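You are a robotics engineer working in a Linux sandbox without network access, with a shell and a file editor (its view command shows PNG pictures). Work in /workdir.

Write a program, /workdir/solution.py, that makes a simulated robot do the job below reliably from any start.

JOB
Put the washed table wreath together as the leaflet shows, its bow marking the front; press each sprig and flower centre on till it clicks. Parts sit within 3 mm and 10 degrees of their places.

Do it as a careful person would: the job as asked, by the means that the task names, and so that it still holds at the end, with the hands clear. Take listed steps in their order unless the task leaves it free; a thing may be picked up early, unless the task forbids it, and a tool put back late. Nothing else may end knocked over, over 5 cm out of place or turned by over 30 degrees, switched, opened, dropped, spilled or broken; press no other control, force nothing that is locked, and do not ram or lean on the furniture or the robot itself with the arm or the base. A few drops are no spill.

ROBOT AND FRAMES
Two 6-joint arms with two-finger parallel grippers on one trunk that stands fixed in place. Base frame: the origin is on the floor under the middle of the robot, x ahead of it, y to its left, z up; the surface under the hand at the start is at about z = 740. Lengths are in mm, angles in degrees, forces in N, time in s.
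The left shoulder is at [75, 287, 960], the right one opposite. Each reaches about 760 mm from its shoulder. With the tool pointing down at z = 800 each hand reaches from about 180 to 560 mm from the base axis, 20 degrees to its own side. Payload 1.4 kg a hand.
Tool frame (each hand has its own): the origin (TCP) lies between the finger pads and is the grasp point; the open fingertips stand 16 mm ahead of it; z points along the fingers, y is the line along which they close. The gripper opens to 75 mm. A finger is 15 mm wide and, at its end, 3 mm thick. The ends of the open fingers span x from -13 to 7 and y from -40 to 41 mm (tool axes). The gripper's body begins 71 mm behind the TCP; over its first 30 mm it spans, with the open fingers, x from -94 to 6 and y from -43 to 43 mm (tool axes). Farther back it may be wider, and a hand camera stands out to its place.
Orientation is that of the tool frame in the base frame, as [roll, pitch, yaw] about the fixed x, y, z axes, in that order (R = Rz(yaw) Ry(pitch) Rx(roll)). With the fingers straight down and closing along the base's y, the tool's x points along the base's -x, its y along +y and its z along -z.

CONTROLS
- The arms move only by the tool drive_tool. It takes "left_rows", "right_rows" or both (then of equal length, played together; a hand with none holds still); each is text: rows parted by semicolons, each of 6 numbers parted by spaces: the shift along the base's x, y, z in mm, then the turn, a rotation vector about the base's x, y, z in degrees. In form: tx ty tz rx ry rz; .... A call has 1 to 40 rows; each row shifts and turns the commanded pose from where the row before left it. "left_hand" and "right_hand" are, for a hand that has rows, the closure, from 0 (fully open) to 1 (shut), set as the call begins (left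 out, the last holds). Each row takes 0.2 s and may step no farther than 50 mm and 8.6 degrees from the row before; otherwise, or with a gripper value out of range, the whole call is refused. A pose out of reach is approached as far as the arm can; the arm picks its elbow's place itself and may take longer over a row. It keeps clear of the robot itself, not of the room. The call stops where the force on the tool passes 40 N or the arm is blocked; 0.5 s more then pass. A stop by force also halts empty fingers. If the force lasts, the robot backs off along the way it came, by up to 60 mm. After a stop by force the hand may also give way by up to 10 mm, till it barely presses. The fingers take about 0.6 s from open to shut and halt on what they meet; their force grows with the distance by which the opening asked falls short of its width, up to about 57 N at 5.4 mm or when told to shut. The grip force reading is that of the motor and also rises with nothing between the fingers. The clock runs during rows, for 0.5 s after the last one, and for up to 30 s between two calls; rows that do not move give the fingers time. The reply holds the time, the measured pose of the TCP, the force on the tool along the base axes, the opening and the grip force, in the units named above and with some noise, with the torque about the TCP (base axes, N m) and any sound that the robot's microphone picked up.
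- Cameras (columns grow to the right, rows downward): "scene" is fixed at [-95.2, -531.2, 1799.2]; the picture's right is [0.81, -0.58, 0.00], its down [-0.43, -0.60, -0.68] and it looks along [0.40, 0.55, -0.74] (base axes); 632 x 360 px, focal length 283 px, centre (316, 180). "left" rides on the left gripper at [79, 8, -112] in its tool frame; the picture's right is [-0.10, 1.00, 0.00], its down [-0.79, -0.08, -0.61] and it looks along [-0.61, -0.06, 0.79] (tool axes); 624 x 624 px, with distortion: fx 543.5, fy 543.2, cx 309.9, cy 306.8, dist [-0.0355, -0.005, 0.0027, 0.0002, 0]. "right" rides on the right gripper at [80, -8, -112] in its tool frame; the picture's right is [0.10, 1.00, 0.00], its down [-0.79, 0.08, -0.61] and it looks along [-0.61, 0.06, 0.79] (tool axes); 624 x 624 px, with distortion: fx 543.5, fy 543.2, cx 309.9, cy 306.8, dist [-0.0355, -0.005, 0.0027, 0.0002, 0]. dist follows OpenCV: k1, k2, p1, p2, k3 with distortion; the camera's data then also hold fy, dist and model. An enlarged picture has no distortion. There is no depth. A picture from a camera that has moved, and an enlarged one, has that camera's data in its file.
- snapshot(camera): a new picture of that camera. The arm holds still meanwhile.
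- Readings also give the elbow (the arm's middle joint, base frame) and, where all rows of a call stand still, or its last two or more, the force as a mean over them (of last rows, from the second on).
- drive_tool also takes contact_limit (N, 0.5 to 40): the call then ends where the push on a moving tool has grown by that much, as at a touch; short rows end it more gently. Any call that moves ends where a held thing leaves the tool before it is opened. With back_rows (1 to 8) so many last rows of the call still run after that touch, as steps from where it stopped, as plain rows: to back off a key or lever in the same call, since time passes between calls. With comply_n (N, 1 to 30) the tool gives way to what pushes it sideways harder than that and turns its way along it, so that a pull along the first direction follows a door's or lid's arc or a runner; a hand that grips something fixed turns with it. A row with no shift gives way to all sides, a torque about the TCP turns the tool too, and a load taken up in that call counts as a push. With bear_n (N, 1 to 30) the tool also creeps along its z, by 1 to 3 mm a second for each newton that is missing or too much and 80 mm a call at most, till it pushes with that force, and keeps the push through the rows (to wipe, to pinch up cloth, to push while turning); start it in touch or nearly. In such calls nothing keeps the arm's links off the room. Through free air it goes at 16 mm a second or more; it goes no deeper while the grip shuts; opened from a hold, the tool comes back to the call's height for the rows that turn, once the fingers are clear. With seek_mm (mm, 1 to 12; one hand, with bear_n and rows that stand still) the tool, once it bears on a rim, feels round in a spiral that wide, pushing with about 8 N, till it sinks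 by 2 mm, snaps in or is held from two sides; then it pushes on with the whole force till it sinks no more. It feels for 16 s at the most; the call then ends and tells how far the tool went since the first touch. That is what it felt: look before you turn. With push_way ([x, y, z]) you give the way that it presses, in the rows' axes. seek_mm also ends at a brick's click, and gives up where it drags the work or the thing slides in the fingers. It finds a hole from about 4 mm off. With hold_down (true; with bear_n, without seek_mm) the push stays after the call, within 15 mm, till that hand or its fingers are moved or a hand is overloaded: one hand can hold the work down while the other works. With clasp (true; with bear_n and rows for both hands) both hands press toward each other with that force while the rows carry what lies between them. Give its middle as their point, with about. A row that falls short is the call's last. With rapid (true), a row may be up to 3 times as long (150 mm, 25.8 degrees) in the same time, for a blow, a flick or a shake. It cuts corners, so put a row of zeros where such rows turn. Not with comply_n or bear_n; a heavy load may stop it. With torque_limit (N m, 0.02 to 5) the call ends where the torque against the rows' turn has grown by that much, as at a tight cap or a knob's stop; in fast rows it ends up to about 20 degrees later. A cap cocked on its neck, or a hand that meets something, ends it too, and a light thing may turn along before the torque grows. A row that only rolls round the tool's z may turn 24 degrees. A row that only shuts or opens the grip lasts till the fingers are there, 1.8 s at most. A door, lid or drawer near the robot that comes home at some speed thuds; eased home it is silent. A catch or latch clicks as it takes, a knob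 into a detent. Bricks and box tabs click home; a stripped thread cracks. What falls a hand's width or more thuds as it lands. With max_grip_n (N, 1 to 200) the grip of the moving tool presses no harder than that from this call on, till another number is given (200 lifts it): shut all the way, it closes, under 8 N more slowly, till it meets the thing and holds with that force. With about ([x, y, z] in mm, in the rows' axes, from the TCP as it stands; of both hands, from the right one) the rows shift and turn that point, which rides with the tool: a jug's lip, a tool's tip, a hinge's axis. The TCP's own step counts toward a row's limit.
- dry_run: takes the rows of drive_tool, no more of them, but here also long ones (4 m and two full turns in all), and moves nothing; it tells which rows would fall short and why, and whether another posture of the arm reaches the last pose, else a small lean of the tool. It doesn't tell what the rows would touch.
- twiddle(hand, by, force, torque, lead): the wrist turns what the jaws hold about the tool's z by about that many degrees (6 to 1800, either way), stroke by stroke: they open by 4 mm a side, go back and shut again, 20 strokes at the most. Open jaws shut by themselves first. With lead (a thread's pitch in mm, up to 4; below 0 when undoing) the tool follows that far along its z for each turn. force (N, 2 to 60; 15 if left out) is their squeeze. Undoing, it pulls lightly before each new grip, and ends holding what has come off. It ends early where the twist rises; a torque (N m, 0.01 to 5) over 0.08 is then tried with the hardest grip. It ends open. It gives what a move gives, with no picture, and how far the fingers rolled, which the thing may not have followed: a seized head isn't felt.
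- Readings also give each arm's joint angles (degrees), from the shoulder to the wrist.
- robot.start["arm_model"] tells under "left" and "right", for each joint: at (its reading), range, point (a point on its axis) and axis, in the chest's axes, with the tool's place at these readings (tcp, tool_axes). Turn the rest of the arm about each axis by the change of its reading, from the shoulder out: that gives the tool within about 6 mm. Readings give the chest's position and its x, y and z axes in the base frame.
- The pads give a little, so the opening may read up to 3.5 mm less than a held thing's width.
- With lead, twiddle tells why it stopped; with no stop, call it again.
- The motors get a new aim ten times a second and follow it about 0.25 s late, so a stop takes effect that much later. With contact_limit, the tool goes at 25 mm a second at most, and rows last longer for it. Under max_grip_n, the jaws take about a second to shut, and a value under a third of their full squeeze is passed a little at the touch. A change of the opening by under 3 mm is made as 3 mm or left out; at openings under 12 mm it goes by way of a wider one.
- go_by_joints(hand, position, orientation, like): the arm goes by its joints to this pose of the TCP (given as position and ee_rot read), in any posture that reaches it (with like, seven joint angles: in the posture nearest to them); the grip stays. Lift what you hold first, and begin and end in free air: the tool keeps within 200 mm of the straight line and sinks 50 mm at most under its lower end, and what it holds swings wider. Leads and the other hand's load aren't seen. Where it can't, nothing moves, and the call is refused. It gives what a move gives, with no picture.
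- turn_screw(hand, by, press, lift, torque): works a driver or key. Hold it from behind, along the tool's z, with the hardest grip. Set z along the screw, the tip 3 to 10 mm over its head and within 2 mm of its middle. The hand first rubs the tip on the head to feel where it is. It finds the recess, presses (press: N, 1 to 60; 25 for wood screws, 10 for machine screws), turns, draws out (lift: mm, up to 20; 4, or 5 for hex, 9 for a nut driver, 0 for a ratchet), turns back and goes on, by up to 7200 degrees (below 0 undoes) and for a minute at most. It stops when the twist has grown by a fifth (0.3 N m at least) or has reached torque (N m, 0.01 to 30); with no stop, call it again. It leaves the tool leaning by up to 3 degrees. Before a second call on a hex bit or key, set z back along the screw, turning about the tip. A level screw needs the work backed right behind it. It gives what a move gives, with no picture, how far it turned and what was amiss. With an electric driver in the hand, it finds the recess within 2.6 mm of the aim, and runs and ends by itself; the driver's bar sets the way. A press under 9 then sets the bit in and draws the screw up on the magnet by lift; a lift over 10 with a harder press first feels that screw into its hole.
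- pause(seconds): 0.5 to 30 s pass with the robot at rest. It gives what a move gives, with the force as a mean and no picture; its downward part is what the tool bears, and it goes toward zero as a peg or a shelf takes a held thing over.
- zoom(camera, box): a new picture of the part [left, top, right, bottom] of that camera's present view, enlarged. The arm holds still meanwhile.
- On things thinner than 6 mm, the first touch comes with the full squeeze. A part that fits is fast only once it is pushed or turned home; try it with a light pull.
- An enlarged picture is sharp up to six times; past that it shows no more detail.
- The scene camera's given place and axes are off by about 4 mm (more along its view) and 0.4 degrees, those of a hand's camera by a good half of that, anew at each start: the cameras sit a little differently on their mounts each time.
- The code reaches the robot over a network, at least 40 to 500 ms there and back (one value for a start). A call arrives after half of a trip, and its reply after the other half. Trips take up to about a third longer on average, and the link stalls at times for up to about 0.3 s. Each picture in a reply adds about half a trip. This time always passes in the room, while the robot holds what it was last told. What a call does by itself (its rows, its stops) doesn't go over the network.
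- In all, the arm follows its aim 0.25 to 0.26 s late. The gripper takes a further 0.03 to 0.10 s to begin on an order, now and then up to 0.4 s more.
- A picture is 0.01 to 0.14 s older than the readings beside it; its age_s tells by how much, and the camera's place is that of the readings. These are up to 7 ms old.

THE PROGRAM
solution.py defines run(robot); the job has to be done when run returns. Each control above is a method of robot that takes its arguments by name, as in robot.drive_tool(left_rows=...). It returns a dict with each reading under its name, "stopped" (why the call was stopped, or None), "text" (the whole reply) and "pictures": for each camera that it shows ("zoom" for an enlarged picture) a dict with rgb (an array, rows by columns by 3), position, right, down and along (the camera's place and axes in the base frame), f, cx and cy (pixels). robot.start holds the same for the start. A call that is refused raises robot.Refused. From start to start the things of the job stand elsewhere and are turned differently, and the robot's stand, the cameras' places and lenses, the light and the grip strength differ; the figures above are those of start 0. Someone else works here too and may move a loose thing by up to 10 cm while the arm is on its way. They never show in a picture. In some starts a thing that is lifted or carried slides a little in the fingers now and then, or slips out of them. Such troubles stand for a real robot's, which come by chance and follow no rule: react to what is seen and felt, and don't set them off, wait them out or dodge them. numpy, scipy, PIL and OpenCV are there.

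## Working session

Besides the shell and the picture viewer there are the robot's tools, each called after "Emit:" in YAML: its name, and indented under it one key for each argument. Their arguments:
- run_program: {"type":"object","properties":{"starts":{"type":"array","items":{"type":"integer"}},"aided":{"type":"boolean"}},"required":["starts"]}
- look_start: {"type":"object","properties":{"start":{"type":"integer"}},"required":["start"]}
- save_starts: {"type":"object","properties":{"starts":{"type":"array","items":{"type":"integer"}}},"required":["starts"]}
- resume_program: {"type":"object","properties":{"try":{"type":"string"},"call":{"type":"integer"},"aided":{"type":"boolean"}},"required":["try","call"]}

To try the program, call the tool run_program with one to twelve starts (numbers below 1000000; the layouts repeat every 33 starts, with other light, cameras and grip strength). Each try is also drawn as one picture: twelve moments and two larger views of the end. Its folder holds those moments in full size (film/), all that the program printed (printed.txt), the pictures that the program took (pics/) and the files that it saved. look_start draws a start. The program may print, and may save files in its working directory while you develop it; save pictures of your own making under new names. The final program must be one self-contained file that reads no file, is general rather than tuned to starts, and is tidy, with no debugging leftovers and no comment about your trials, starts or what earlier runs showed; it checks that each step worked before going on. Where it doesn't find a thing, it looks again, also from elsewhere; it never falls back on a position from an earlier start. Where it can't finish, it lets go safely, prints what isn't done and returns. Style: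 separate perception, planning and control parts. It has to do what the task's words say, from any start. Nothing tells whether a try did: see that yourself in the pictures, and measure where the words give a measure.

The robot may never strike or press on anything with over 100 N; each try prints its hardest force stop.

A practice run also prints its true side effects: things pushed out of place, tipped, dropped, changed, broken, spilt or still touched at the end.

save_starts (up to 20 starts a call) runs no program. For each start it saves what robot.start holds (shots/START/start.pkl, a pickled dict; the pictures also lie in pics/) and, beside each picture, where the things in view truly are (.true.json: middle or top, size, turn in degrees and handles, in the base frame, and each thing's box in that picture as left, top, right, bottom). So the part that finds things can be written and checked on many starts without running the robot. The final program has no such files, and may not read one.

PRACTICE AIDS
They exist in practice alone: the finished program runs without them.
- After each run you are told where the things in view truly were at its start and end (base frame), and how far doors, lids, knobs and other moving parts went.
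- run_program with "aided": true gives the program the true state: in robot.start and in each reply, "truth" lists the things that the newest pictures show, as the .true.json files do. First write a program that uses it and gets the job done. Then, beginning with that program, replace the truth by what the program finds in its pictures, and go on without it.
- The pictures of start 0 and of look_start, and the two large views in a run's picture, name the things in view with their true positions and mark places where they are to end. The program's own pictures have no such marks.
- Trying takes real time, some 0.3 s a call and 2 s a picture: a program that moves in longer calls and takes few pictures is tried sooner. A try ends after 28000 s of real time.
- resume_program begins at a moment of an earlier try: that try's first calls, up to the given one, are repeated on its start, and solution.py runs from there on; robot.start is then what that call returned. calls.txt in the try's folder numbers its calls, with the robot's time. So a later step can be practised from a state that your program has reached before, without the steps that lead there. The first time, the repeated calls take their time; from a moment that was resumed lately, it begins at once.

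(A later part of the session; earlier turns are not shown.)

```bash
cd /workdir && cat src/30_ring.py src/35_colour.py src/40_parts.py
```

```text
# ======================================================================================
# PERCEPTION: outlines, the ring, and the arms' calibration on it
# ======================================================================================

def fill_hulls(view, point_sets):
    mask = np.zeros(view.rgb.shape[:2], np.uint8)
    for points in point_sets:
        hull = cv2.convexHull(view.project(points).astype(np.float32))
        cv2.fillConvexPoly(mask, np.round(np.clip(hull, -9000, 9000) * 16).astype(np.int32), 1, shift=4)
    return mask


def gripper_mask(view, tool, width, grow=10):
    """Where a hand's own camera sees its gripper."""
    parts = [corners for side in (-1, 1) for corners in finger_corners(width, side)]
    parts.append(np.array([(x, y, z) for x in (-60, 6) for y in (-70, 70) for z in (-95, -68)], float))
    mask = fill_hulls(view, [apply(tool, corners) for corners in parts])
    reach = int(grow * view.focal[0] / 540)
    return cv2.distanceTransform(1 - mask, cv2.DIST_L2, 3) <= reach


def cylinder_outline(view, frame, cylinders, step=2.0):
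    """Points (in the frame) on the joint outline of upright cylinders, and its normals in the picture."""
    eye = apply(inverse(frame), view.eye)
    points, tangents, outwards = [], [], []
    for x, y, low, high, radius in cylinders:
        toward, distance = bearing(eye - [x, y, 0]), np.hypot(eye[0] - x, eye[1] - y)
        half = np.degrees(np.arccos(min(1.0, radius / max(distance, 1e-6))))
        count = int(np.clip(4 * radius / step + 1, 4, 40))
        spread = (np.arange(count) + 0.5) / count
        far, near = toward + half + (360 - 2 * half) * spread, toward - half + 2 * half * spread
        rims = [(far if eye[2] > high else near, high), (near if eye[2] > low else far, low)]
        for angles, level in rims if distance > radius else [(360 * spread, high if eye[2] > high else low)]:
            points.append(radius * heading(angles) + [x, y, level])
            tangents.append(heading(angles + 90))
            outwards.append(heading(angles))
        count = int((high - low) / step)
        for angle in (toward - half, toward + half) if distance > 2 * radius and count else ():
            levels = low + (high - low) * (np.arange(count) + 0.5) / count
            points.append(radius * heading(angle) + [x, y, 0] + levels[:, None] * Z)
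            tangents.append(np.tile(Z, (count, 1)))
            outwards.append(np.tile(heading(angle), (count, 1)))
    points, tangents, outwards = map(np.vstack, (points, tangents, outwards))
    pixels = view.project(apply(frame, points))
    along = view.project(apply(frame, points + 0.1 * tangents)) - pixels
    normals = unit(along[:, ::-1] * [1, -1])
    normals *= np.sign((normals * (view.project(apply(frame, points + 0.1 * outwards)) - pixels)).sum(1))[:, None]
    covered = fill_hulls(view, [apply(frame, cylinder_points(c, 24)) for c in cylinders])
    free = view.inside(pixels, 8) & (sample(covered, pixels + 3 * normals) == 0)
    return points[free], normals[free]


def find_edges(strength, member, pixels, normals, reach, least, blur=1.0):
    """Along each normal, where the strength falls most on leaving the member mask."""
    steps = np.arange(-reach - 2 * blur, reach + 2.01 * blur, 0.5 * blur)
    line = pixels[:, None] + steps[None, :, None] * normals[:, None]
    values, inside = sample(strength, line), sample(member, line) > 0.5
    fall, steps = values[:, :-4] - values[:, 4:], steps[2:-2]
    usable = fall * (inside[:, :-4] | np.c_[inside[:, :2], inside[:, :-6]])
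    best = np.clip((usable * np.exp(-0.5 * (steps / (1.2 * reach))**2)).argmax(1), 1, len(steps) - 2)
    rows = np.arange(len(pixels))
    before, at, after = fall[rows, best - 1], fall[rows, best], fall[rows, best + 1]
    fine = np.clip(0.5 * (before - after) / np.minimum(before - 2 * at + after, -1e-6), -1, 1) * 0.5 * blur
    return pixels + (steps[best] + fine)[:, None] * normals, usable[rows, best] > least


def peg_colour(view):
    """How much greener than red each pixel is, and which pixels have the pegs' green."""
    red, green, blue = cv2.split(cv2.GaussianBlur(view.rgb.astype(np.float32), (0, 0), 0.7))
    return green - red, ((green > 1.15 * red + 3) & (green > 1.3 * blue + 3)).astype(np.float32)


def fit_cylinders(view, frame, cylinders, colour, reaches, slack):
    """The frame moved till the cylinders' outline lies on the coloured edges; slack is how far each
    of its six freedoms may be off. Also gives the edges found and the share of the outline that matched."""
    strength, member = colour
    pivot = pose(np.mean([(c[0], c[1], c[3]) for c in cylinders], axis=0))
    start, change = frame @ pivot, np.zeros(6)
    for reach in reaches:
        points, normals = cylinder_outline(view, frame, cylinders)
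        if len(points) < 6:
            return frame, None, 0.0
        edges, found = find_edges(strength, member, view.project(apply(frame, points)), normals, reach, 5.0)
        if found.sum() < 6:
            return frame, None, 0.0
        points, normals, edges = points[found], normals[found], edges[found]

        def misfit(six):
            moved = nudged(start, six * slack) @ inverse(pivot)
            across = ((view.project(apply(moved, points)) - edges) * normals).sum(1)
            return np.r_[np.sign(across) * np.sqrt(np.log1p((4 * across / reach)**2)), six]
        change = least_squares(misfit, change, method="lm").x
        frame = nudged(start, change * slack) @ inverse(pivot)
    close = np.abs(((view.project(apply(frame, points)) - edges) * normals).sum(1)) < 0.4 * reaches[-1]
    return frame, (points[close], normals[close], edges[close]), close.sum() / len(found)


def top_down(view, height, x_range, y_range, cell):
    """The picture laid flat on a level: cell positions, their pixels, and their colours."""
    xs, ys = np.arange(*x_range, cell), np.arange(*y_range, cell)
    cells = np.stack(np.meshgrid(xs, ys, [height], indexing="ij"), -1)[:, :, 0]
    pixels = view.project(cells).astype(np.float32)
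    pixels[((cells - view.eye) @ view.pose[:3, 2]) < 20] = -99
    return cells, pixels, cv2.remap(view.rgb, pixels, None, cv2.INTER_LINEAR)


def spot_ring(view, hidden):
    """The middle of the dark ring on its pale plate, and how well it matches (0 to 1)."""
    cell = 3.0
    cells, pixels, flat = top_down(view, 757.0, (100, 800), (-400, 500), cell)
    seen = view.inside(pixels) & (sample(hidden.astype(np.uint8), pixels) == 0)
    pale = np.log(flat[..., 2].astype(np.float32) + 12)
    span = np.arange(-42, 43) * cell
    radius = np.hypot(span[:, None], span[None])
    bright = ((radius > 36) & (radius < 64)) | ((radius > 110) & (radius < 118)) | (radius < 22)
    dark = (radius > 76) & (radius < 100)

    def total(image, kernel):
        return cv2.filter2D((image * seen).astype(np.float32), -1, kernel.astype(np.float32), borderType=cv2.BORDER_CONSTANT)
    counts = [np.maximum(total(np.ones_like(pale), k), 1) for k in (bright, dark)]
    means = [total(pale, k) / n for k, n in zip((bright, dark), counts)]
    spread = sum(total(pale**2, k) / n - m**2 for k, n, m in zip((bright, dark), counts, means)) / 2
    gap = np.maximum(means[0] - means[1], 0) / 2
    score = gap**2 / (gap**2 + spread + 0.01) * np.minimum(1, np.minimum(counts[0] / bright.sum(), counts[1] / dark.sum()) / 0.55)
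    best = np.unravel_index(score.argmax(), score.shape)
    return cells[best] * [1, 1, 0], float(score[best])


def match_pegs(view, ring, colour, pegs, shift, spins):
    """Coarse search: the ring's pose that lays most of the pegs on green."""
    points = np.array([(x, y, level) for i in pegs for x, y, low, high, _ in peg_cylinders(i) for level in [(low + high) / 2]])
    between = np.array([turn(Z, 15) @ PEGS[i] + RING_TOP * Z for i in pegs])
    distance = cv2.distanceTransform((colour[1] == 0).astype(np.uint8), cv2.DIST_L2, 3)
    steps = np.arange(-shift, shift + 1, 3)
    offsets = np.stack(np.meshgrid(steps, steps), -1).reshape(-1, 2)
    toward = unit(view.eye - apply(ring, RING_TOP * Z))
    best = (np.inf,)
    for spin in spins:
        for nearer in (-12, 0, 12):
            trial = shifted(ring @ pose(rotation=turn(Z, spin)), nearer * toward)
            pixels = np.round(view.project(apply(trial, np.vstack([points, between])))[None] + offsets[:, None]).astype(int)
            seen = view.inside(pixels)
            pixels = np.clip(pixels, 0, view.size - 1)
            gaps = distance[pixels[..., 1], pixels[..., 0]]
            cost = np.where(seen, np.minimum(gaps, 12), 9)[:, :len(points)].sum(1) + 6 * (seen & (gaps < 1))[:, len(points):].sum(1)
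            if cost.min() < best[0]:
                best = (cost.min(), trial, offsets[cost.argmin()])
    _, trial, offset = best
    swing = view.pose @ pose(rotation=from_rotvec(np.degrees([-offset[1], offset[0], 0] / view.focal[0])))
    wanted = view.project(apply(trial, points)) + offset
    trial = swing @ inverse(view.pose) @ trial @ pose(RING_TOP * Z)
    fine = least_squares(lambda six: np.r_[(view.project(apply(nudged(trial, six), points - RING_TOP * Z)) - wanted).ravel(), 3 * six[3:5]],
                         np.zeros(6), method="lm").x
    return nudged(trial, fine) @ pose(-RING_TOP * Z)


def fit_ring(view, ring, shift=60, spins=np.arange(-8, 9, 2), pegs=range(12)):
    """The ring's pose as this picture shows it, with the matched edges; None if it isn't seen well."""
    colour = peg_colour(view)
    cylinders = [c for i in pegs for c in peg_cylinders(i)]
    ring = match_pegs(view, ring, colour, pegs, shift, spins)
    ring, edges, share = fit_cylinders(view, ring, cylinders, colour, (10, 6, 4, 3, 2.5), np.array([30, 30, 30, 8, 8, 8.0]))
    if edges is None or share < 0.5 or len(edges[0]) < 150:
        return None
    return ring, edges


def bow_votes(view, ring):
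    """How much red lies where the bow would be, for each quarter turn of the ring."""
    red, green, blue = cv2.split(cv2.GaussianBlur(view.rgb.astype(np.float32), (0, 0), 1.0))
    mask = ((red > 2.2 * green) & (red > 1.9 * blue) & (red > 30)).astype(np.float32)
    pixels = [view.project(apply(ring @ pose(rotation=turn(Z, 90 * k)), BOW)) for k in range(4)]
    return np.array([(sample(mask, p) * view.inside(p)).mean() for p in pixels])


def calibrate(arms, sightings, ring):
    """Fit the arms' errors and the ring's place to sightings of (arm, joints, ring as seen from the camera).
    Gives the ring."""
    probes = np.vstack([PEGS[::3] + PEG_TOP * Z, [[0, 0, 860.0]]])
    groups = [(arm, *map(np.array, zip(*[s[1:] for s in sightings if s[0] is arm]))) for arm in arms if any(s[0] is arm for s in sightings)]

    def unpack(values):
        for arm, own in zip(arms, values[:34].reshape(2, 17)):
            arm.set_errors(own)
        return ring @ pose([values[34], values[35], 0], turn(Z, values[36]))

    def gaps(values):
        placed = apply(unpack(values), probes)
        return np.concatenate([apply(arm.tool_at(joints) @ arm.mount @ seen, probes) - placed for arm, joints, seen in groups])

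    expected = np.r_[np.tile([0.5, 0.6, 0.5, 2, 1.5, 3, 1.5, 1.5, 2, 0.15, 0.15, 0.15, 8, 3, 2.5, 0.2, 1.0], 2), 100, 100, 30]
    values = least_squares(lambda v: np.r_[gaps(v).ravel() / 0.6, v / expected], np.zeros(37), loss="soft_l1", f_scale=2.0).x
    return unpack(values)


# ======================================================================================
# PERCEPTION: colours
# ======================================================================================

COLOURS = ("unseen", "other", "wood", "grey", "cream", "amber", "yellow", "pink", "purple", "red", "tube", "leaf", "dark")
CODE = {name: code for code, name in enumerate(COLOURS)}


def plate_colour(view, ring):
    """The colour of the plate inside the ring, which serves as this camera's white."""
    pixels = view.project(apply(ring, 50 * heading(np.arange(0, 360, 5.0)) + PLATE_TOP * Z))
    pixels = pixels[view.inside(pixels) & (sample(view.hidden, pixels) == 0)]
    return np.array([np.median(sample(view.rgb[..., channel], pixels)) for channel in range(3)], float)


def chroma(view, blur=0.8):
    """Per pixel, as logarithms and against the camera's white: red over green, blue over green, brightness."""
    red, green, blue = cv2.split(np.log((cv2.GaussianBlur(view.rgb.astype(np.float32), (0, 0), blur) / view.arm.white + 0.022).astype(np.float32)))
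    return red - green, blue - green, np.maximum(np.maximum(red, green), blue)


def label_colours(view):
    """For each pixel, the code of its colour."""
    red, blue, light = chroma(view, 0.8 * max(1.0, view.focal[0] / 1100))
    tests = {
        "grey": (red > -0.16) & (red < 0.12) & (blue > -0.07) & (blue < 0.25) & (light > -1.3),
        "cream": (red > -0.03) & (red < 0.17) & (blue <= -0.07) & (blue > -0.5) & (light > -1.5),
        "amber": (red > 0.1) & (red < 0.5) & (blue < -0.42),
        "wood": (red > 0.1) & (red < 0.45) & (np.abs(blue + 1.35 * red) < 0.11 + 0.1 * red) & (light > -1.6),
        "yellow": (red > 0.1) & (red < 0.5) & (blue < -0.55 - 0.7 * red),
        "red": (red > 0.55) & (blue > -0.22),
        "pink": (red > 0.3) & (blue > 0.24 * red + 0.02),
        "purple": (blue > 0.3) & (blue > 1.3 * red) & (red > 0),
        "dark": ((red < -0.27) & (light < -0.8)) | ((red < -0.12) & (light < -2.0)),
        "leaf": (red < -0.1 - 0.13 * (blue + 0.4)) & (red < 0.05) & (blue < -0.36) & (blue < 0.95 * red - 0.05),
        "tube": (red < -0.16 + 0.21 * blue) & (blue < 0.95 * red - 0.05) & (blue > -1.15) & (light > -1.7),
    }
    labels = np.full(red.shape, CODE["other"], np.uint8)
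    for name, passed in tests.items():
        labels[passed] = CODE[name]
    tube = (labels == CODE["tube"]).astype(np.uint8)
    speck = cv2.getStructuringElement(cv2.MORPH_ELLIPSE, (2 * int(view.focal[0] / 200) + 1,) * 2)
    labels[tube > cv2.morphologyEx(tube, cv2.MORPH_OPEN, speck)] = CODE["leaf"]
    labels[view.hidden] = CODE["unseen"]
    return labels


class Evidence:
    """The colours in a few pictures, to be asked about points in space."""

    def __init__(self, views, blur=1.2):
        self.views, self.blur = views, blur
        self.labels = [view.labels for view in views]
        self.masks = {}

    def mask(self, index, names):
        if (index, names) not in self.masks:
            found = np.array([name in names for name in COLOURS], np.float32)[self.labels[index]]
            self.masks[index, names] = cv2.GaussianBlur(found, (0, 0), self.blur * self.views[index].focal[0] / 300)
        return self.masks[index, names]

    def count(self, points, names):
        """For points (rows, columns, 3): in how many pictures they have these colours, and in how many they show."""
        hits, seen = np.zeros((2,) + points.shape[:-1], np.float32)
        for index, view in enumerate(self.views):
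            pixels = view.project(points).astype(np.float32)
            hits += cv2.remap(self.mask(index, names), pixels, None, cv2.INTER_LINEAR)
            seen += cv2.remap(self.mask(index, COLOURS[1:]), pixels, None, cv2.INTER_LINEAR)
        return hits, seen

    def share(self, points, names):
        hits, seen = self.count(points, names)
        return hits / (seen + 0.15)

    def mean_share(self, points, names):
        hits, seen = self.count(points, names)
        return hits.mean(1) / (seen.mean(1) + 0.12)

    def masked(self, hulls):
        """The same evidence, with what the hulls of these point sets cover counted as unseen."""
        rest = copy(self)
        rest.labels = [np.where(fill_hulls(view, hulls), CODE["unseen"], labels) for view, labels in zip(self.views, self.labels)]
        rest.masks = {}
        return rest

    def without(self, parts):
        return self.masked([points for part in parts for points in part.outline()])

    def without_ring(self, world):
        hulls = [cylinder_points((0, 0, PLATE_TOP, PEG_TOP, RING_RADIUS + 12), 24)] + [cylinder_points(peg_cylinders(i)[1][:2] + (RING_TOP, STEM_TOP, 10)) for i in STEMS]
        return self.masked([apply(world.ring, points) for points in hulls] + [points for part in world.fitted for points in part.outline()])


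# ======================================================================================
# PERCEPTION: the loose parts, the trays, and what else stands on the table
# ======================================================================================

def hoops(*rings, count=8):
    """Points on circles, each given as (height, radius)."""
    return np.vstack([radius * heading((np.arange(count) + k / 2) * 360.0 / count) + height * Z for k, (height, radius) in enumerate(rings)])


FOLIAGE = hoops((19, 15), (24, 6), (28, 17), (37, 17), (40, 6), (46, 14), (54, 8))
TUBE = hoops((2, 4.5), (8, 4.5), count=5)
PETALS = hoops((4, 12), (4, 18), (4, 22), count=12)
GROUND = ("wood", "grey", "cream")
OWN_COLOURS = {"leaf": ("leaf", "tube"), "berry": ("dark", "red"), "pink": ("pink",), "purple": ("purple",),
               "centre": ("yellow",), "candle": ("amber", "yellow", "wood")}

# What each part looks like: points in its frame, their colours, and their weight.
LOOKS = {
    "leaf": [(FOLIAGE, OWN_COLOURS["leaf"], 0.8), (hoops((66, 8)), OWN_COLOURS["leaf"], -0.05)],
    "berry": [(FOLIAGE, OWN_COLOURS["berry"], 0.8), (hoops((56, 5)), ("red",), 0.2)],
    "pink": [(PETALS, ("pink",), 1.0), (hoops((4, 30), count=12), ("pink",), -0.4)],
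    "purple": [(PETALS, ("purple",), 1.0), (hoops((4, 30), count=12), ("purple",), -0.4)],
    "centre": [(hoops((2, 7), (8, 8), (14, 7)), ("yellow",), 1.1), (hoops((4, 20), count=12), COLOURS[1:], -0.6),
               (hoops((4, 20), count=12), GROUND, 0.6)],
    "candle": [(hoops((96, 2), (101, 2), count=4), OWN_COLOURS["candle"], 0.7), (hoops((90, 17), (90, 22), count=10), ("cream", "grey"), 0.25),
               (hoops((90, 15), count=10), OWN_COLOURS["candle"], -0.8), (hoops((25, 18), (50, 18), (75, 18)), ("cream",), 0.3)],
}

# How each part can rest: the tilt of its axis, and the height of its middle over the floor.
RESTS = {"sprig": ((0, 30.5), (90, 15.5)), "flower": ((0, 14.0), (0, 4.0)), "centre": ((0, 8.0),), "candle": ((0, 53.5),)}


def resting_frames(family, values):
    """Frames from rows of: the middle's x, y and z, the axis' bearing, and its tilt."""
    rotation = turn(Z, values[..., 3]) @ turn(Y, values[..., 4])
    return pose(values[..., :3] - rotation[..., 2] * SHAPES[family][-1][1] / 2, rotation)


def likeness(evidence, kind, frames):
    """How well a part in each of these frames would explain the pictures (up to about 1)."""
    total = sum(weight * evidence.mean_share(apply(frames, points), names) for points, names, weight in LOOKS[kind])
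    if FAMILY[kind] == "sprig":
        total += np.where(frames[:, 2, 2] > 0.7, 0.08, 0.35 * evidence.mean_share(apply(frames, TUBE), ("tube",)))
    return total


def climb(score, start, spread, rounds=7, count=70):
    """The values near the start that score best, found by sampling ever more narrowly."""
    rng, best, spread = np.random.default_rng(0), np.array(start, float), np.array(spread, float)
    for _ in range(rounds):
        steps = rng.normal(size=(count // 2, len(best))) * spread
        trials = best + np.vstack([steps, -steps, 0 * best])
        best = trials[np.argsort(score(trials))[-count // 9:]].mean(0)
        spread *= 0.72
    return best, float(score(best[None])[0])


def fit_rests(evidence, kind, near, floor, reach):
    """For each way in which such a part can rest: its best frame near this spot, and its likeness."""
    family, found = FAMILY[kind], []
    for tilt, height in RESTS[family]:
        def score(values):
            strain = ((values[:, 2] - floor - height) / 3)**2 + ((values[:, 4] - tilt) / 5)**2
            return likeness(evidence, kind, resting_frames(family, values)) - 0.01 * strain
        steps = np.linspace(-reach, reach, 5)
        trials = np.stack(grid(near[0] + steps, near[1] + steps, [floor + height], np.arange(0, 360, 20) if tilt else [0], [tilt]), 1)
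        values, worth = climb(score, trials[score(trials).argmax()], (4, 4, 2, 10 * bool(tilt), 3 * bool(tilt)))
        found.append((resting_frames(family, values), worth))
    return found


def refit(views, part, world, others, reach):
    """The part's frame as the pictures have it, and its likeness; its neighbours are left out of them.
    How it rests is judged by its earlier pictures too."""
    near = [other for other in others + world.fitted if other is not part and norm(other.middle - part.middle) < 100]
    fits = fit_rests(Evidence(views).without(near), part.kind, part.middle, world.floor(part.middle), reach)
    earlier = Evidence(part.views).without(near)
    return max(fits, key=lambda fit: fit[1] + 0.7 * likeness(earlier, part.kind, fit[0][None])[0])


def level_cells(area, cell, height):
    return np.stack(np.meshgrid(np.arange(*area[0], cell), np.arange(*area[1], cell), [height], indexing="ij"), -1)[:, :, 0]


def apart(part, others):
    """Whether the part can lie where it does, given the others."""
    return all(norm(part.middle - other.middle) > 0.85 * (part.radius + other.radius) for other in others)


def heat_map(evidence, kind, cells):
    """For each cell of the floor, how much it looks as if such a part were there."""
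    def share(level, names, size):
        return cv2.blur(evidence.share(cells + level * Z, names), (size, size))
    own = OWN_COLOURS[kind]
    if kind == "candle":
        return share(98, own, 2) * share(90, ("cream", "grey"), 13)**2
    if kind == "centre":
        return share(6, own, 4) * share(0, GROUND, 15)
    return share(10, own, 11) if FAMILY[kind] == "flower" else np.maximum(share(14, own, 9), share(40, own, 9))


def find_parts(evidence, wanted, area, world):
    """The likeliest parts in the area (ranges of x and y), at most the wanted number of each kind."""
    cells, found = level_cells(area, 3.0, TRAY_Z), []
    in_reach = np.hypot(cells[..., 0] - SHOULDER[0], np.abs(cells[..., 1]) - SHOULDER[1]) < REACH
    for kind, count in wanted.items():
        heat, fits, radius = heat_map(evidence, kind, cells) * in_reach, [], SHAPES[FAMILY[kind]][-1][2]
        while count and heat.max() > 0.25 and len(fits) < 2 * count + 5:
            near = cells[np.unravel_index(heat.argmax(), heat.shape)]
            frame, worth = max(fit_rests(evidence, kind, near, world.floor(near), 18.0 if FAMILY[kind] == "sprig" else 6.0), key=lambda fit: fit[1])
            part = Part(kind, frame)
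            heat[(norm((cells - near)[..., :2]) < radius + 6) | (norm((cells - part.middle)[..., :2]) < radius + 12)] = 0
            sightings = evidence.count(apply(frame[None], LOOKS[kind][0][0]), COLOURS[1:])[1].mean()
            fits += [(worth * min(1, (sightings + 1) / 3), part)] if worth > 0.5 else []
        kept = []
        for _, part in sorted(fits, key=lambda pair: -pair[0]):
            if len(kept) < count and apart(part, kept + world.fitted + world.loose):
                kept.append(part)
        found += kept
        if kind == "candle":
            evidence = evidence.without(kept)
    for part in found:
        views = [view for view in evidence.views if view.inside(view.project(part.middle))]
        part.frame, part.views = refit(views, part, world, found + world.loose, 12.0 if part.family == "sprig" else 2.0)[0], views
    return found


def find_wreath(evidence, world):
    """The ring after it has been moved, by its pale plate, its bow, its pegs and what is on it; None if it isn't seen."""
    pale, filled = ("grey", "cream"), [seat for step in world.steps for seat in step if seat.filled]
    rounds = ((hoops((PLATE_TOP, 48), (PLATE_TOP, 60), (PLATE_TOP, 114), count=24), 1.0),
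              (hoops((RING_TOP, 80), (RING_TOP, 96), (TABLE_Z, 130), count=24), -1.0))
    pegs = np.array([(x, y, level) for x, y, low, high, _ in world.bare_pegs() for level in np.arange(low + 2, high, 4)] or [RING_TOP * Z])

    def frames(values):
        return pose(values[:, :3], turn(Z, values[:, 3]))

    def plate(values):
        return sum(weight * evidence.mean_share(apply(frames(values), points), pale) for points, weight in rounds)

    def score(values):
        rings = frames(values)
        parts = sum(likeness(evidence, seat.kind, seat.frame(rings)) for seat in filled) / max(len(filled), 4)
        return (plate(values) + parts + evidence.mean_share(apply(rings, BOW), ("red",)) / 2
                + evidence.mean_share(apply(rings, pegs), ("leaf", "tube", "dark")) / 2)
    steps = np.arange(-120, 121, 5.0)
    trials = np.stack(grid(world.ring[0, 3] + steps, world.ring[1, 3] + steps, [0], [0]), 1)
    trials = trials[plate(trials).argmax()] + np.stack(grid((-4, 0, 4), (-4, 0, 4), [0], np.arange(0, 360, 2.5)), 1)
    values, worth = climb(score, trials[score(trials).argmax()], (3, 3, 0, 2))
    return frames(values[None])[0] if worth > 0.8 else None


def rectangle(half, step=12.0):
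    """Points along a rectangle's sides, without its corners."""
    x, y = (np.arange(-size + 18, size - 17, step) for size in half)
    return np.array([(a, side * half[1], 0) for a in x for side in (-1, 1)] + [(side * half[0], b, 0) for b in y for side in (-1, 1)])


def find_tray(evidence, area):
    """The frame of the grey tray in the area, or None."""
    def score(values, band):
        frames = pose(values[:, :3], turn(Z, values[:, 3]))
        inner, outer = apply(frames, rectangle(TRAY_HALF - band)), apply(frames, rectangle(TRAY_HALF + band))
        return evidence.mean_share(inner, ("grey", "cream")) - evidence.mean_share(outer, ("grey", "cream")) / 2 + evidence.mean_share(outer, ("wood",)) / 2

    cells = level_cells(area, 6.0, RIM_TOP)
    grey = evidence.share(cells, ("grey", "cream")) - evidence.share(cells, ("wood",))
    trials = []
    for yaw in np.arange(0, 180, 4):
        kernel = np.zeros((71, 71), np.float32)
        for band in (-9, 9):
            spots = np.round(rectangle(TRAY_HALF + band, 5.0) @ turn(Z, yaw).T / 6).astype(int) + 35
            kernel[spots[:, 0], spots[:, 1]] = -np.sign(band)
        fit = cv2.filter2D(grey, -1, kernel / np.abs(kernel).sum(), borderType=cv2.BORDER_CONSTANT)
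        trials.append((fit.max(), np.r_[cells[np.unravel_index(fit.argmax(), fit.shape)], yaw]))
    values = climb(lambda v: score(v, 5.0), max(trials, key=lambda pair: pair[0])[1], (5, 5, 3, 2), 5)[0]
    values, worth = climb(lambda v: score(v, 2.0), values, (2, 2, 2, 0.7), 5)
    return pose(values[:3] * [1, 1, 0], turn(Z, values[3])) if worth > 0.55 else None


def find_clutter(evidence, area, world):
    """Where the table is bare, and columns for all that stands on it and is not known."""
    cell = 10.0
    cells = level_cells(area, cell, TABLE_Z)
    wood, seen = evidence.count(cells, ("wood",))
    flat = cells.reshape(-1, 3)
    known = np.min([solid.distance(flat) for solid in world.floors()[1:] + world.fixtures() + world.part_solids()], 0).reshape(wood.shape) < 30
    foreign = (seen > 0.5) & (wood < 0.25 * seen) & (wood < 0.9) & ~known & (cells[..., 0] > world.ring[0, 3] - 100)
    foreign = cv2.morphologyEx(foreign.astype(np.uint8), cv2.MORPH_OPEN, np.ones((3, 3), np.uint8), borderType=cv2.BORDER_REPLICATE) > 0
    heights = np.zeros(wood.shape)
    for level in np.arange(0.0, 270, 30):
        foreign &= evidence.count(cells + level * Z, ("wood",))[0] < 0.9
        heights[foreign] = level + 30
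    columns = []
    for i, j in np.ndindex(len(cells) // 2, cells.shape[1] // 2):
        height = heights[2 * i:2 * i + 2, 2 * j:2 * j + 2].max()
        if height:
            columns.append(Solid(pose(cells[2 * i, 2 * j] + [5, 5, height / 2]), (10, 10, height / 2)))
    return flat[((wood > 0.8 * seen) & (seen > 0.9)).ravel()], columns
```

```bash
cd /workdir && cat src/45_aim.py src/50_routes.py
```

```text
# ======================================================================================
# PERCEPTION: a part in the fingers, and the seat under it
# ======================================================================================

# What shows of each part: cylinders as bottom, top, radius, with how ragged their outline is.
GAUGES = {"sprig": ((1.5, 14, 6.5, 0.6), (17, 58, 20, 6.0)), "flower": ((3, 8, 23.5, 2.5),), "centre": ((0, 16, 9, 0.6),),
          "candle": ((2, 87.5, 24.8, 0.6),)}


def in_sight(view, points, solids, holder, start=4.0):
    """Which of the points the picture shows, past the solids and the holder's gripper."""
    lines = points[:, None] + unit(view.eye - points)[:, None] * np.arange(start, 130, 4.0)[:, None]
    centres, radii = gripper_balls(holder.hand, round(holder.width))
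    fingers = radii < 14.5
    pixels = view.project(points)
    return (view.inside(pixels, 6) & (clearance(lines, 0.0, solids, 3.0) > 0)
            & (ball_gap(lines, np.zeros(lines.shape[1]), apply(holder.tool, centres[fingers]), radii[fingers]) > 0.8)
            & ((view.arm is holder) | (sample(view.hidden, pixels) == 0)))


def locate_ring(views, world, holder):
    """The ring as the holder's camera has it, fitted to its bare pegs; the other pictures' cameras are set right on it.
    Also gives the share of the pegs' outline that matched."""
    cylinders, parts = world.bare_pegs(), world.fitted + [holder.held]
    solids = [solid for part in parts for solid in part.solids(3.0 * (part.family == "sprig"))]
    leaves = [part.outline()[1] for part in parts + world.loose if part.kind == "leaf"]
    colours, cameras, pivot = [peg_colour(view) for view in views], [view.pose for view in views], pose(PEG_TOP * Z)
    slack = np.r_[2.5, 2.5, 0.7, 0.15, 0.15, 1.5, np.concatenate([np.r_[1, 1, 1, 0.15, 0.15, 0.15] * (view.arm is not holder) for view in views])]

    def placed(values):
        own, *others = (values * slack).reshape(-1, 6)
        return nudged(world.ring @ pivot, own) @ inverse(pivot), list(map(nudged, cameras, others))

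    values, ring, share = np.zeros(len(slack)), world.ring, 0.0
    for reach in (5.0, 3.0, 1.8, 1.2):
        matches, asked = [], 0
        for view, colour in zip(views, colours):
            points, normals = cylinder_outline(view, ring, cylinders, 1.5)
            pixels, scale = view.project(apply(ring, points)), view.scale(apply(ring, PEG_TOP * Z))
            shown = in_sight(view, apply(ring, points), solids, holder) & (sample(fill_hulls(view, leaves), pixels) == 0)
            edges, found = find_edges(*colour, pixels[shown], normals[shown], reach * scale, 4.0)
            matches.append((view, points[shown][found], normals[shown][found] / scale, edges[found]))
            asked += shown.sum()

        def gaps(values):
            frame, moved = placed(values)
            return np.concatenate([((view.project(apply(frame, points), camera) - edges) * normals).sum(1)
                                   for (view, points, normals, edges), camera in zip(matches, moved)])

        def misfit(values):
            across = gaps(values)
            return np.r_[np.sign(across) * np.sqrt(np.log1p((4 * across / reach)**2)), values]
        values = least_squares(misfit, values, method="lm").x
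        ring, moved = placed(values)
        for view, camera in zip(views, moved):
            view.pose = camera
        share = (np.abs(gaps(values)) < 0.6).sum() / (asked + 3)
    return ring, share


def outline_probes(view, holder, frame, solids, spread):
    """For each gauge of the held part: pairs of points (its own frame) just inside and outside its outline."""
    gauges, probes = GAUGES[holder.held.family], []
    points, normals = cylinder_outline(view, frame, [(0, 0) + gauge[:3] for gauge in gauges], 1.5)
    outward = normals @ view.pose[:3, :2].T @ frame[:3, :3]
    for low, high, radius, ragged in gauges:
        own = (points[:, 2] > low - 0.1) & (points[:, 2] < high + 0.1)
        depths = np.hypot(ragged, spread * np.array([0, 0.4, 1.0]))[:, None, None]
        inner, outer = ((points[own] + side * depths * outward[own]).reshape(-1, 3) for side in (-1, 1))
        if len(inner):
            shown = in_sight(view, apply(frame, inner), solids, holder, 1.0) & in_sight(view, apply(frame, outer), solids, holder, 1.0)
            probes += [(inner[shown], outer[shown], ragged)] if shown.sum() > 5 else []
    return probes


def locate_held(views, holder, world):
    """The held part's frame in the tool's, and how well its outline matched (up to 1)."""
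    evidence, solids = Evidence(views, 0.4), [solid for part in world.fitted for solid in part.solids(5.0 * (part.family == "sprig"))]
    tints = [np.dstack(chroma(view, 1.0)) * np.float32([2, 2, 1]) for view in views]
    part, pivot = holder.held, pose(apply(holder.in_hand, holder.hold.height * Z))
    slack = np.array([2.0, 0.6, 2.0, 1.5, 2.5, 1.5])

    def in_hand(values):
        return pivot @ pose(values[..., :3], from_rotvec(values[..., 3:])) @ inverse(pivot) @ holder.in_hand

    def match(values, probes):
        """The step in colour across the outline: out of the part's own colours, and for a clean outline any step."""
        frames, total, weights = holder.tool @ in_hand(values), np.zeros(len(values)), 15.0
        for index, (inner, outer, ragged) in probes:
            pixels = [views[index].project(apply(frames, points)).astype(np.float32) for points in (inner, outer)]
            mask = evidence.mask(index, OWN_COLOURS["leaf" if part.family == "sprig" and ragged < 1 else part.kind])
            own, tint = (np.subtract(*[cv2.remap(image, at, None, cv2.INTER_LINEAR) for at in pixels]) for image in (mask, tints[index]))
            plain = 1.0 if part.family == "candle" else 0.35 * (ragged < 1)
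            total += ((1 - plain) * own + plain * np.minimum(norm(tint) / (0.3 / plain if plain else 1), 1)).sum(1) / ragged
            weights += len(inner) / ragged
        return total / weights

    values = np.zeros(6)
    for spread, reach in ((5.0, 2.5), (3.0, 1.0), (1.2, 0.4)):
        probes = [(index, probe) for index, view in enumerate(views) for probe in outline_probes(view, holder, holder.tool @ in_hand(values), solids, spread)]

        def score(trials):
            strain = (trials / slack)**2
            return match(trials, probes) - 0.006 * strain[:, 1::2].sum(1) - 0.01 * np.log1p(strain[:, ::2]).sum(1)
        values = climb(score, values, slack * np.minimum(reach, [9, 0.7, 9, 0.7, 9, 0.7]), 8, 160)[0]
    return in_hand(values), float(match(values[None], probes)[0])


# ======================================================================================
# PLANNING: routes through free air, and places to look from
# ======================================================================================

class NoWay(Exception):
    """A step can't be planned, or didn't go as planned."""


class Dropped(NoWay):
    """A part has left the fingers."""

    def __init__(self, part):
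        super().__init__(f"a {part.kind} part slipped out of the fingers")
        self.part = part


class Moved(NoWay):
    """A part isn't where it was last seen."""

    def __init__(self, part):
        super().__init__(f"a {part.kind} part is no longer where it was seen")
        self.part = part


TRAVEL_GAP = 14.0
ORIENTATIONS = tool_down(*grid(np.arange(0, 360, 15), np.arange(-30, 76, 12.5), np.arange(-30, 31, 15)))


def gaps_at(arm, joints, solids, width=None, load=None, limit=25.0):
    """How far the arm stays from the solids in each of these postures."""
    centres, radii = arm.balls(joints, arm.width if width is None else width, arm.load() if load is None else load)
    return np.minimum(clearance(centres, radii, solids, limit), arm.own_gap(joints) + TRAVEL_GAP)


def joint_line(first, second, step=2.0):
    count = int(np.ceil(np.abs(second - first).max() / step)) + 1
    return first + (second - first) * np.linspace(0, 1, count + 1)[1:, None]


def travel(first, second):
    """A measure for the length of a move between postures."""
    return norm((second - first) * [1, 1, 0.8, 0.6, 0.5, 0.4])


def lifted(arm, joints):
    """Postures above this one, some of them drawn in toward the shoulder."""
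    tool = arm.tool_at(joints)
    up, back = grid((35, 70, 110, 160), (0, 40, 90))
    higher = arm.solve(shifted(tool, up[:, None] * Z - back[:, None] * unit((tool[:3, 3] - arm.kinematics.base) * [1, 1, 0])))
    return list(higher[arm.margin(higher) > 2]) + [joints + [0, -step, 0, 0, 0, 0] for step in (8, 18)]


def plan_route(arm, goal, solids):
    """Postures to pass on the way to the goal: straight if that is free, else over the top; None if all is blocked."""
    gap = min(TRAVEL_GAP, gaps_at(arm, np.array([arm.joints, goal]), solids).min() - 1.0)
    known = {}

    def free(first, second):
        key = (first.tobytes(), second.tobytes())
        if key not in known:
            known[key] = gaps_at(arm, joint_line(first, second), solids, limit=TRAVEL_GAP).min() >= gap
        return known[key]

    if free(arm.joints, goal):
        return [goal]
    home, outs, ins = arm.home, lifted(arm, arm.joints), lifted(arm, goal)
    routes = [[via] for via in outs + ins + [home]] + [[a, b] for a in outs + [home] for b in ins + [home]]
    routes += [[a, home, b] for a in outs for b in ins]
    routes = [[arm.joints] + route + [goal] for route in routes]
    for route in sorted(routes, key=lambda r: sum(map(travel, r, r[1:])) + 5 * len(r)):
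        if all(map(free, route, route[1:])):
            return route[1:]
    return None


def viewpoints(arm, target, distances, solids, rows=(-130,), gap=TRAVEL_GAP + 4):
    """Free postures whose camera has the target at these distances and picture rows; also the cameras."""
    distance, row = grid(distances, rows)
    sights = unit(np.c_[0 * row, row, np.full(len(row), 543.0)]) * distance[:, None]
    spots = apply(arm.mount, sights)
    tools = pose(target - np.einsum("oij,sj->osi", ORIENTATIONS, spots), ORIENTATIONS[:, None]).reshape(-1, 4, 4)
    joints = arm.solve(tools)
    joints = joints[arm.margin(joints) > 4]
    joints = joints[gaps_at(arm, joints, solids, limit=gap + 1) > gap]
    return joints, arm.tool_at(joints) @ arm.mount


def elevation(cameras, target):
    return 90 - angle_between(cameras[..., :3, 3] - target, Z)


def in_short_order(start, postures):
    """The postures in an order that needs little travel."""
    left, ordered = list(postures), []
    while left:
        start = left.pop(int(np.argmin([travel(start, joints) for joints in left])))
        ordered.append(start)
    return ordered


def varied_views(arm, ring, solids, count):
    """Postures that see the ring and differ from each other as much as they can."""
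    middle = apply(ring, RING_TOP * Z)
    joints, cameras = viewpoints(arm, middle, (250, 310, 380), solids, rows=(-110,), gap=28)
    joints = joints[(elevation(cameras, middle) > 33) & (arm.margin(joints) > 9) & (np.abs(joints[:, 4] - 90) < 42)]
    chosen = [joints[norm(joints - joints.mean(0)).argmin()]]
    while len(chosen) < count:
        chosen.append(joints[np.min([norm((joints - c) * [1.5, 1, 1, 1, 1, 0.6]) for c in chosen], 0).argmax()])
    return chosen


def seen_by(cameras, points, open_fingers=True):
    """For each hand camera and each point, whether it shows the point beside or between the fingers."""
    local = apply(inverse(cameras), points)
    across, down = np.abs(local[..., 0] / local[..., 2]), local[..., 1] / local[..., 2]
    return (local[..., 2] > 0) & (down > -0.5) & (((across < 0.5) & (down < -0.2)) | (open_fingers & (across < 0.17) & (down < 0.25)))


def covering_views(arm, cells, solids, most, distances=(270, 350, 440)):
    """Postures from which the cells are all seen steeply, if they can be, and twice."""
    aims = cells[np.linspace(0, len(cells) - 1, min(len(cells), 14)).astype(int)]
    joints, cameras = map(np.concatenate, zip(*[viewpoints(arm, aim, distances, solids, rows=(-190,)) for aim in aims]))
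    sight = cameras[:, None, :3, 3] - cells
    worth = seen_by(cameras, cells, not arm.held) * np.clip(unit(sight)[..., 2] - 0.45, 0, 0.45) * np.clip(380 / norm(sight), 0, 1)
    worth *= (1 - np.abs(joints[:, 4] - 90) / 250 - np.abs(joints[:, 5]) / 900)[:, None]
    lacking, chosen = np.ones(len(cells)), []
    while len(chosen) < most:
        best = int((worth @ lacking**2).argmax())
        if chosen and worth[best] @ lacking**2 < 0.004 * len(cells):
            break
        chosen.append(joints[best])
        lacking *= 1 - 1.6 * worth[best]
        worth[norm(cameras[:, :3, 3] - cameras[best, :3, 3]) < 50] = 0
    return in_short_order(arm.joints, chosen)


def side_views(helper, holder, target, solids, world, count):
    """Postures from which the helper sees the lower end of what the holder holds, from differing sides."""
    mouth, radius, is_sprig = holder.held.frame[:3, 3], holder.held.shape[0][2], holder.held.family == "sprig"
    joints, cameras = viewpoints(helper, (mouth + target) / 2, (190, 260, 340), solids, rows=(-150,))
    low = np.abs(elevation(cameras, mouth) - 25) < 23
    joints, eyes, rise = joints[low], cameras[low, :3, 3], elevation(cameras[low], mouth)
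    if not len(joints):
        return []
    blinds = [solid for part in world.fitted for solid in part.solids()]
    greens = [solid for part in world.fitted + world.loose if is_sprig and part.kind == "leaf" for solid in part.solids(8.0)]

    def sight_gap(point, start):
        lines = point + unit(eyes - point)[:, None] * np.arange(start, 150, 5.0)[:, None]
        return np.minimum(clearance(lines, 0.0, blinds, 6.0), ball_gap(lines, np.zeros(lines.shape[1]), *holder.balls(holder.joints, holder.width)))
    behind = mouth + unit(mouth - eyes)[:, None] * np.arange(0, 500, 12.0)[:, None]
    costs = (strain(helper, joints) + norm(eyes - mouth) / 120 + ((rise - 17) / (10 if is_sprig else 18))**2 + travel(helper.joints, joints) / 80
             + np.clip(4 - sight_gap(mouth, radius + 3), 0, 6) * 2 + np.clip(3 - sight_gap(target, 8), 0, 3)
             + np.clip(4 - clearance(behind, 0.0, greens, 6.0), 0, 8) / 3)
    sides, chosen = [bearing(holder.tool[:3, 0] if abs(holder.tool[2, 0]) < 0.9 else holder.tool[:3, 2])], []
    for _ in range(count):
        alike = np.cos(np.radians(bearing(eyes - mouth) - sides[-1]))**2
        best = (costs + 6 * alike).argmin()
        if chosen and (alike[best] > 0.7 or costs[best] > 14):
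            break
        chosen.append(joints[best])
        sides.append(bearing(eyes[best] - mouth))
    return chosen


def run_up(arm, tool, pivot, rise):
    """Gives postures for heights over a pose. On the way down the tool turns a little about the pivot,
    so that every joint keeps moving."""
    def postures(heights, turns):
        return arm.solve(pose(pivot + heights[:, None] * Z, from_rotvec(turns * heights[:, None] / rise)) @ pose(-pivot) @ tool)
    turns = np.stack(grid(*[np.linspace(-0.32, 0.32, 7) * rise] * 3), 1)
    starts = postures(np.full(len(turns), rise), turns)
    moves = np.abs(starts - arm.solve(tool))
    worth = np.minimum(moves / (rise / 8), 1).min(1) - 0.2 * moves.max(1) / rise - 0.1 * norm(turns) / rise
    best = turns[np.where(arm.margin(starts) > 0.5, worth, -9).argmax()]
    return lambda *heights: postures(np.linspace(*heights), best)
```

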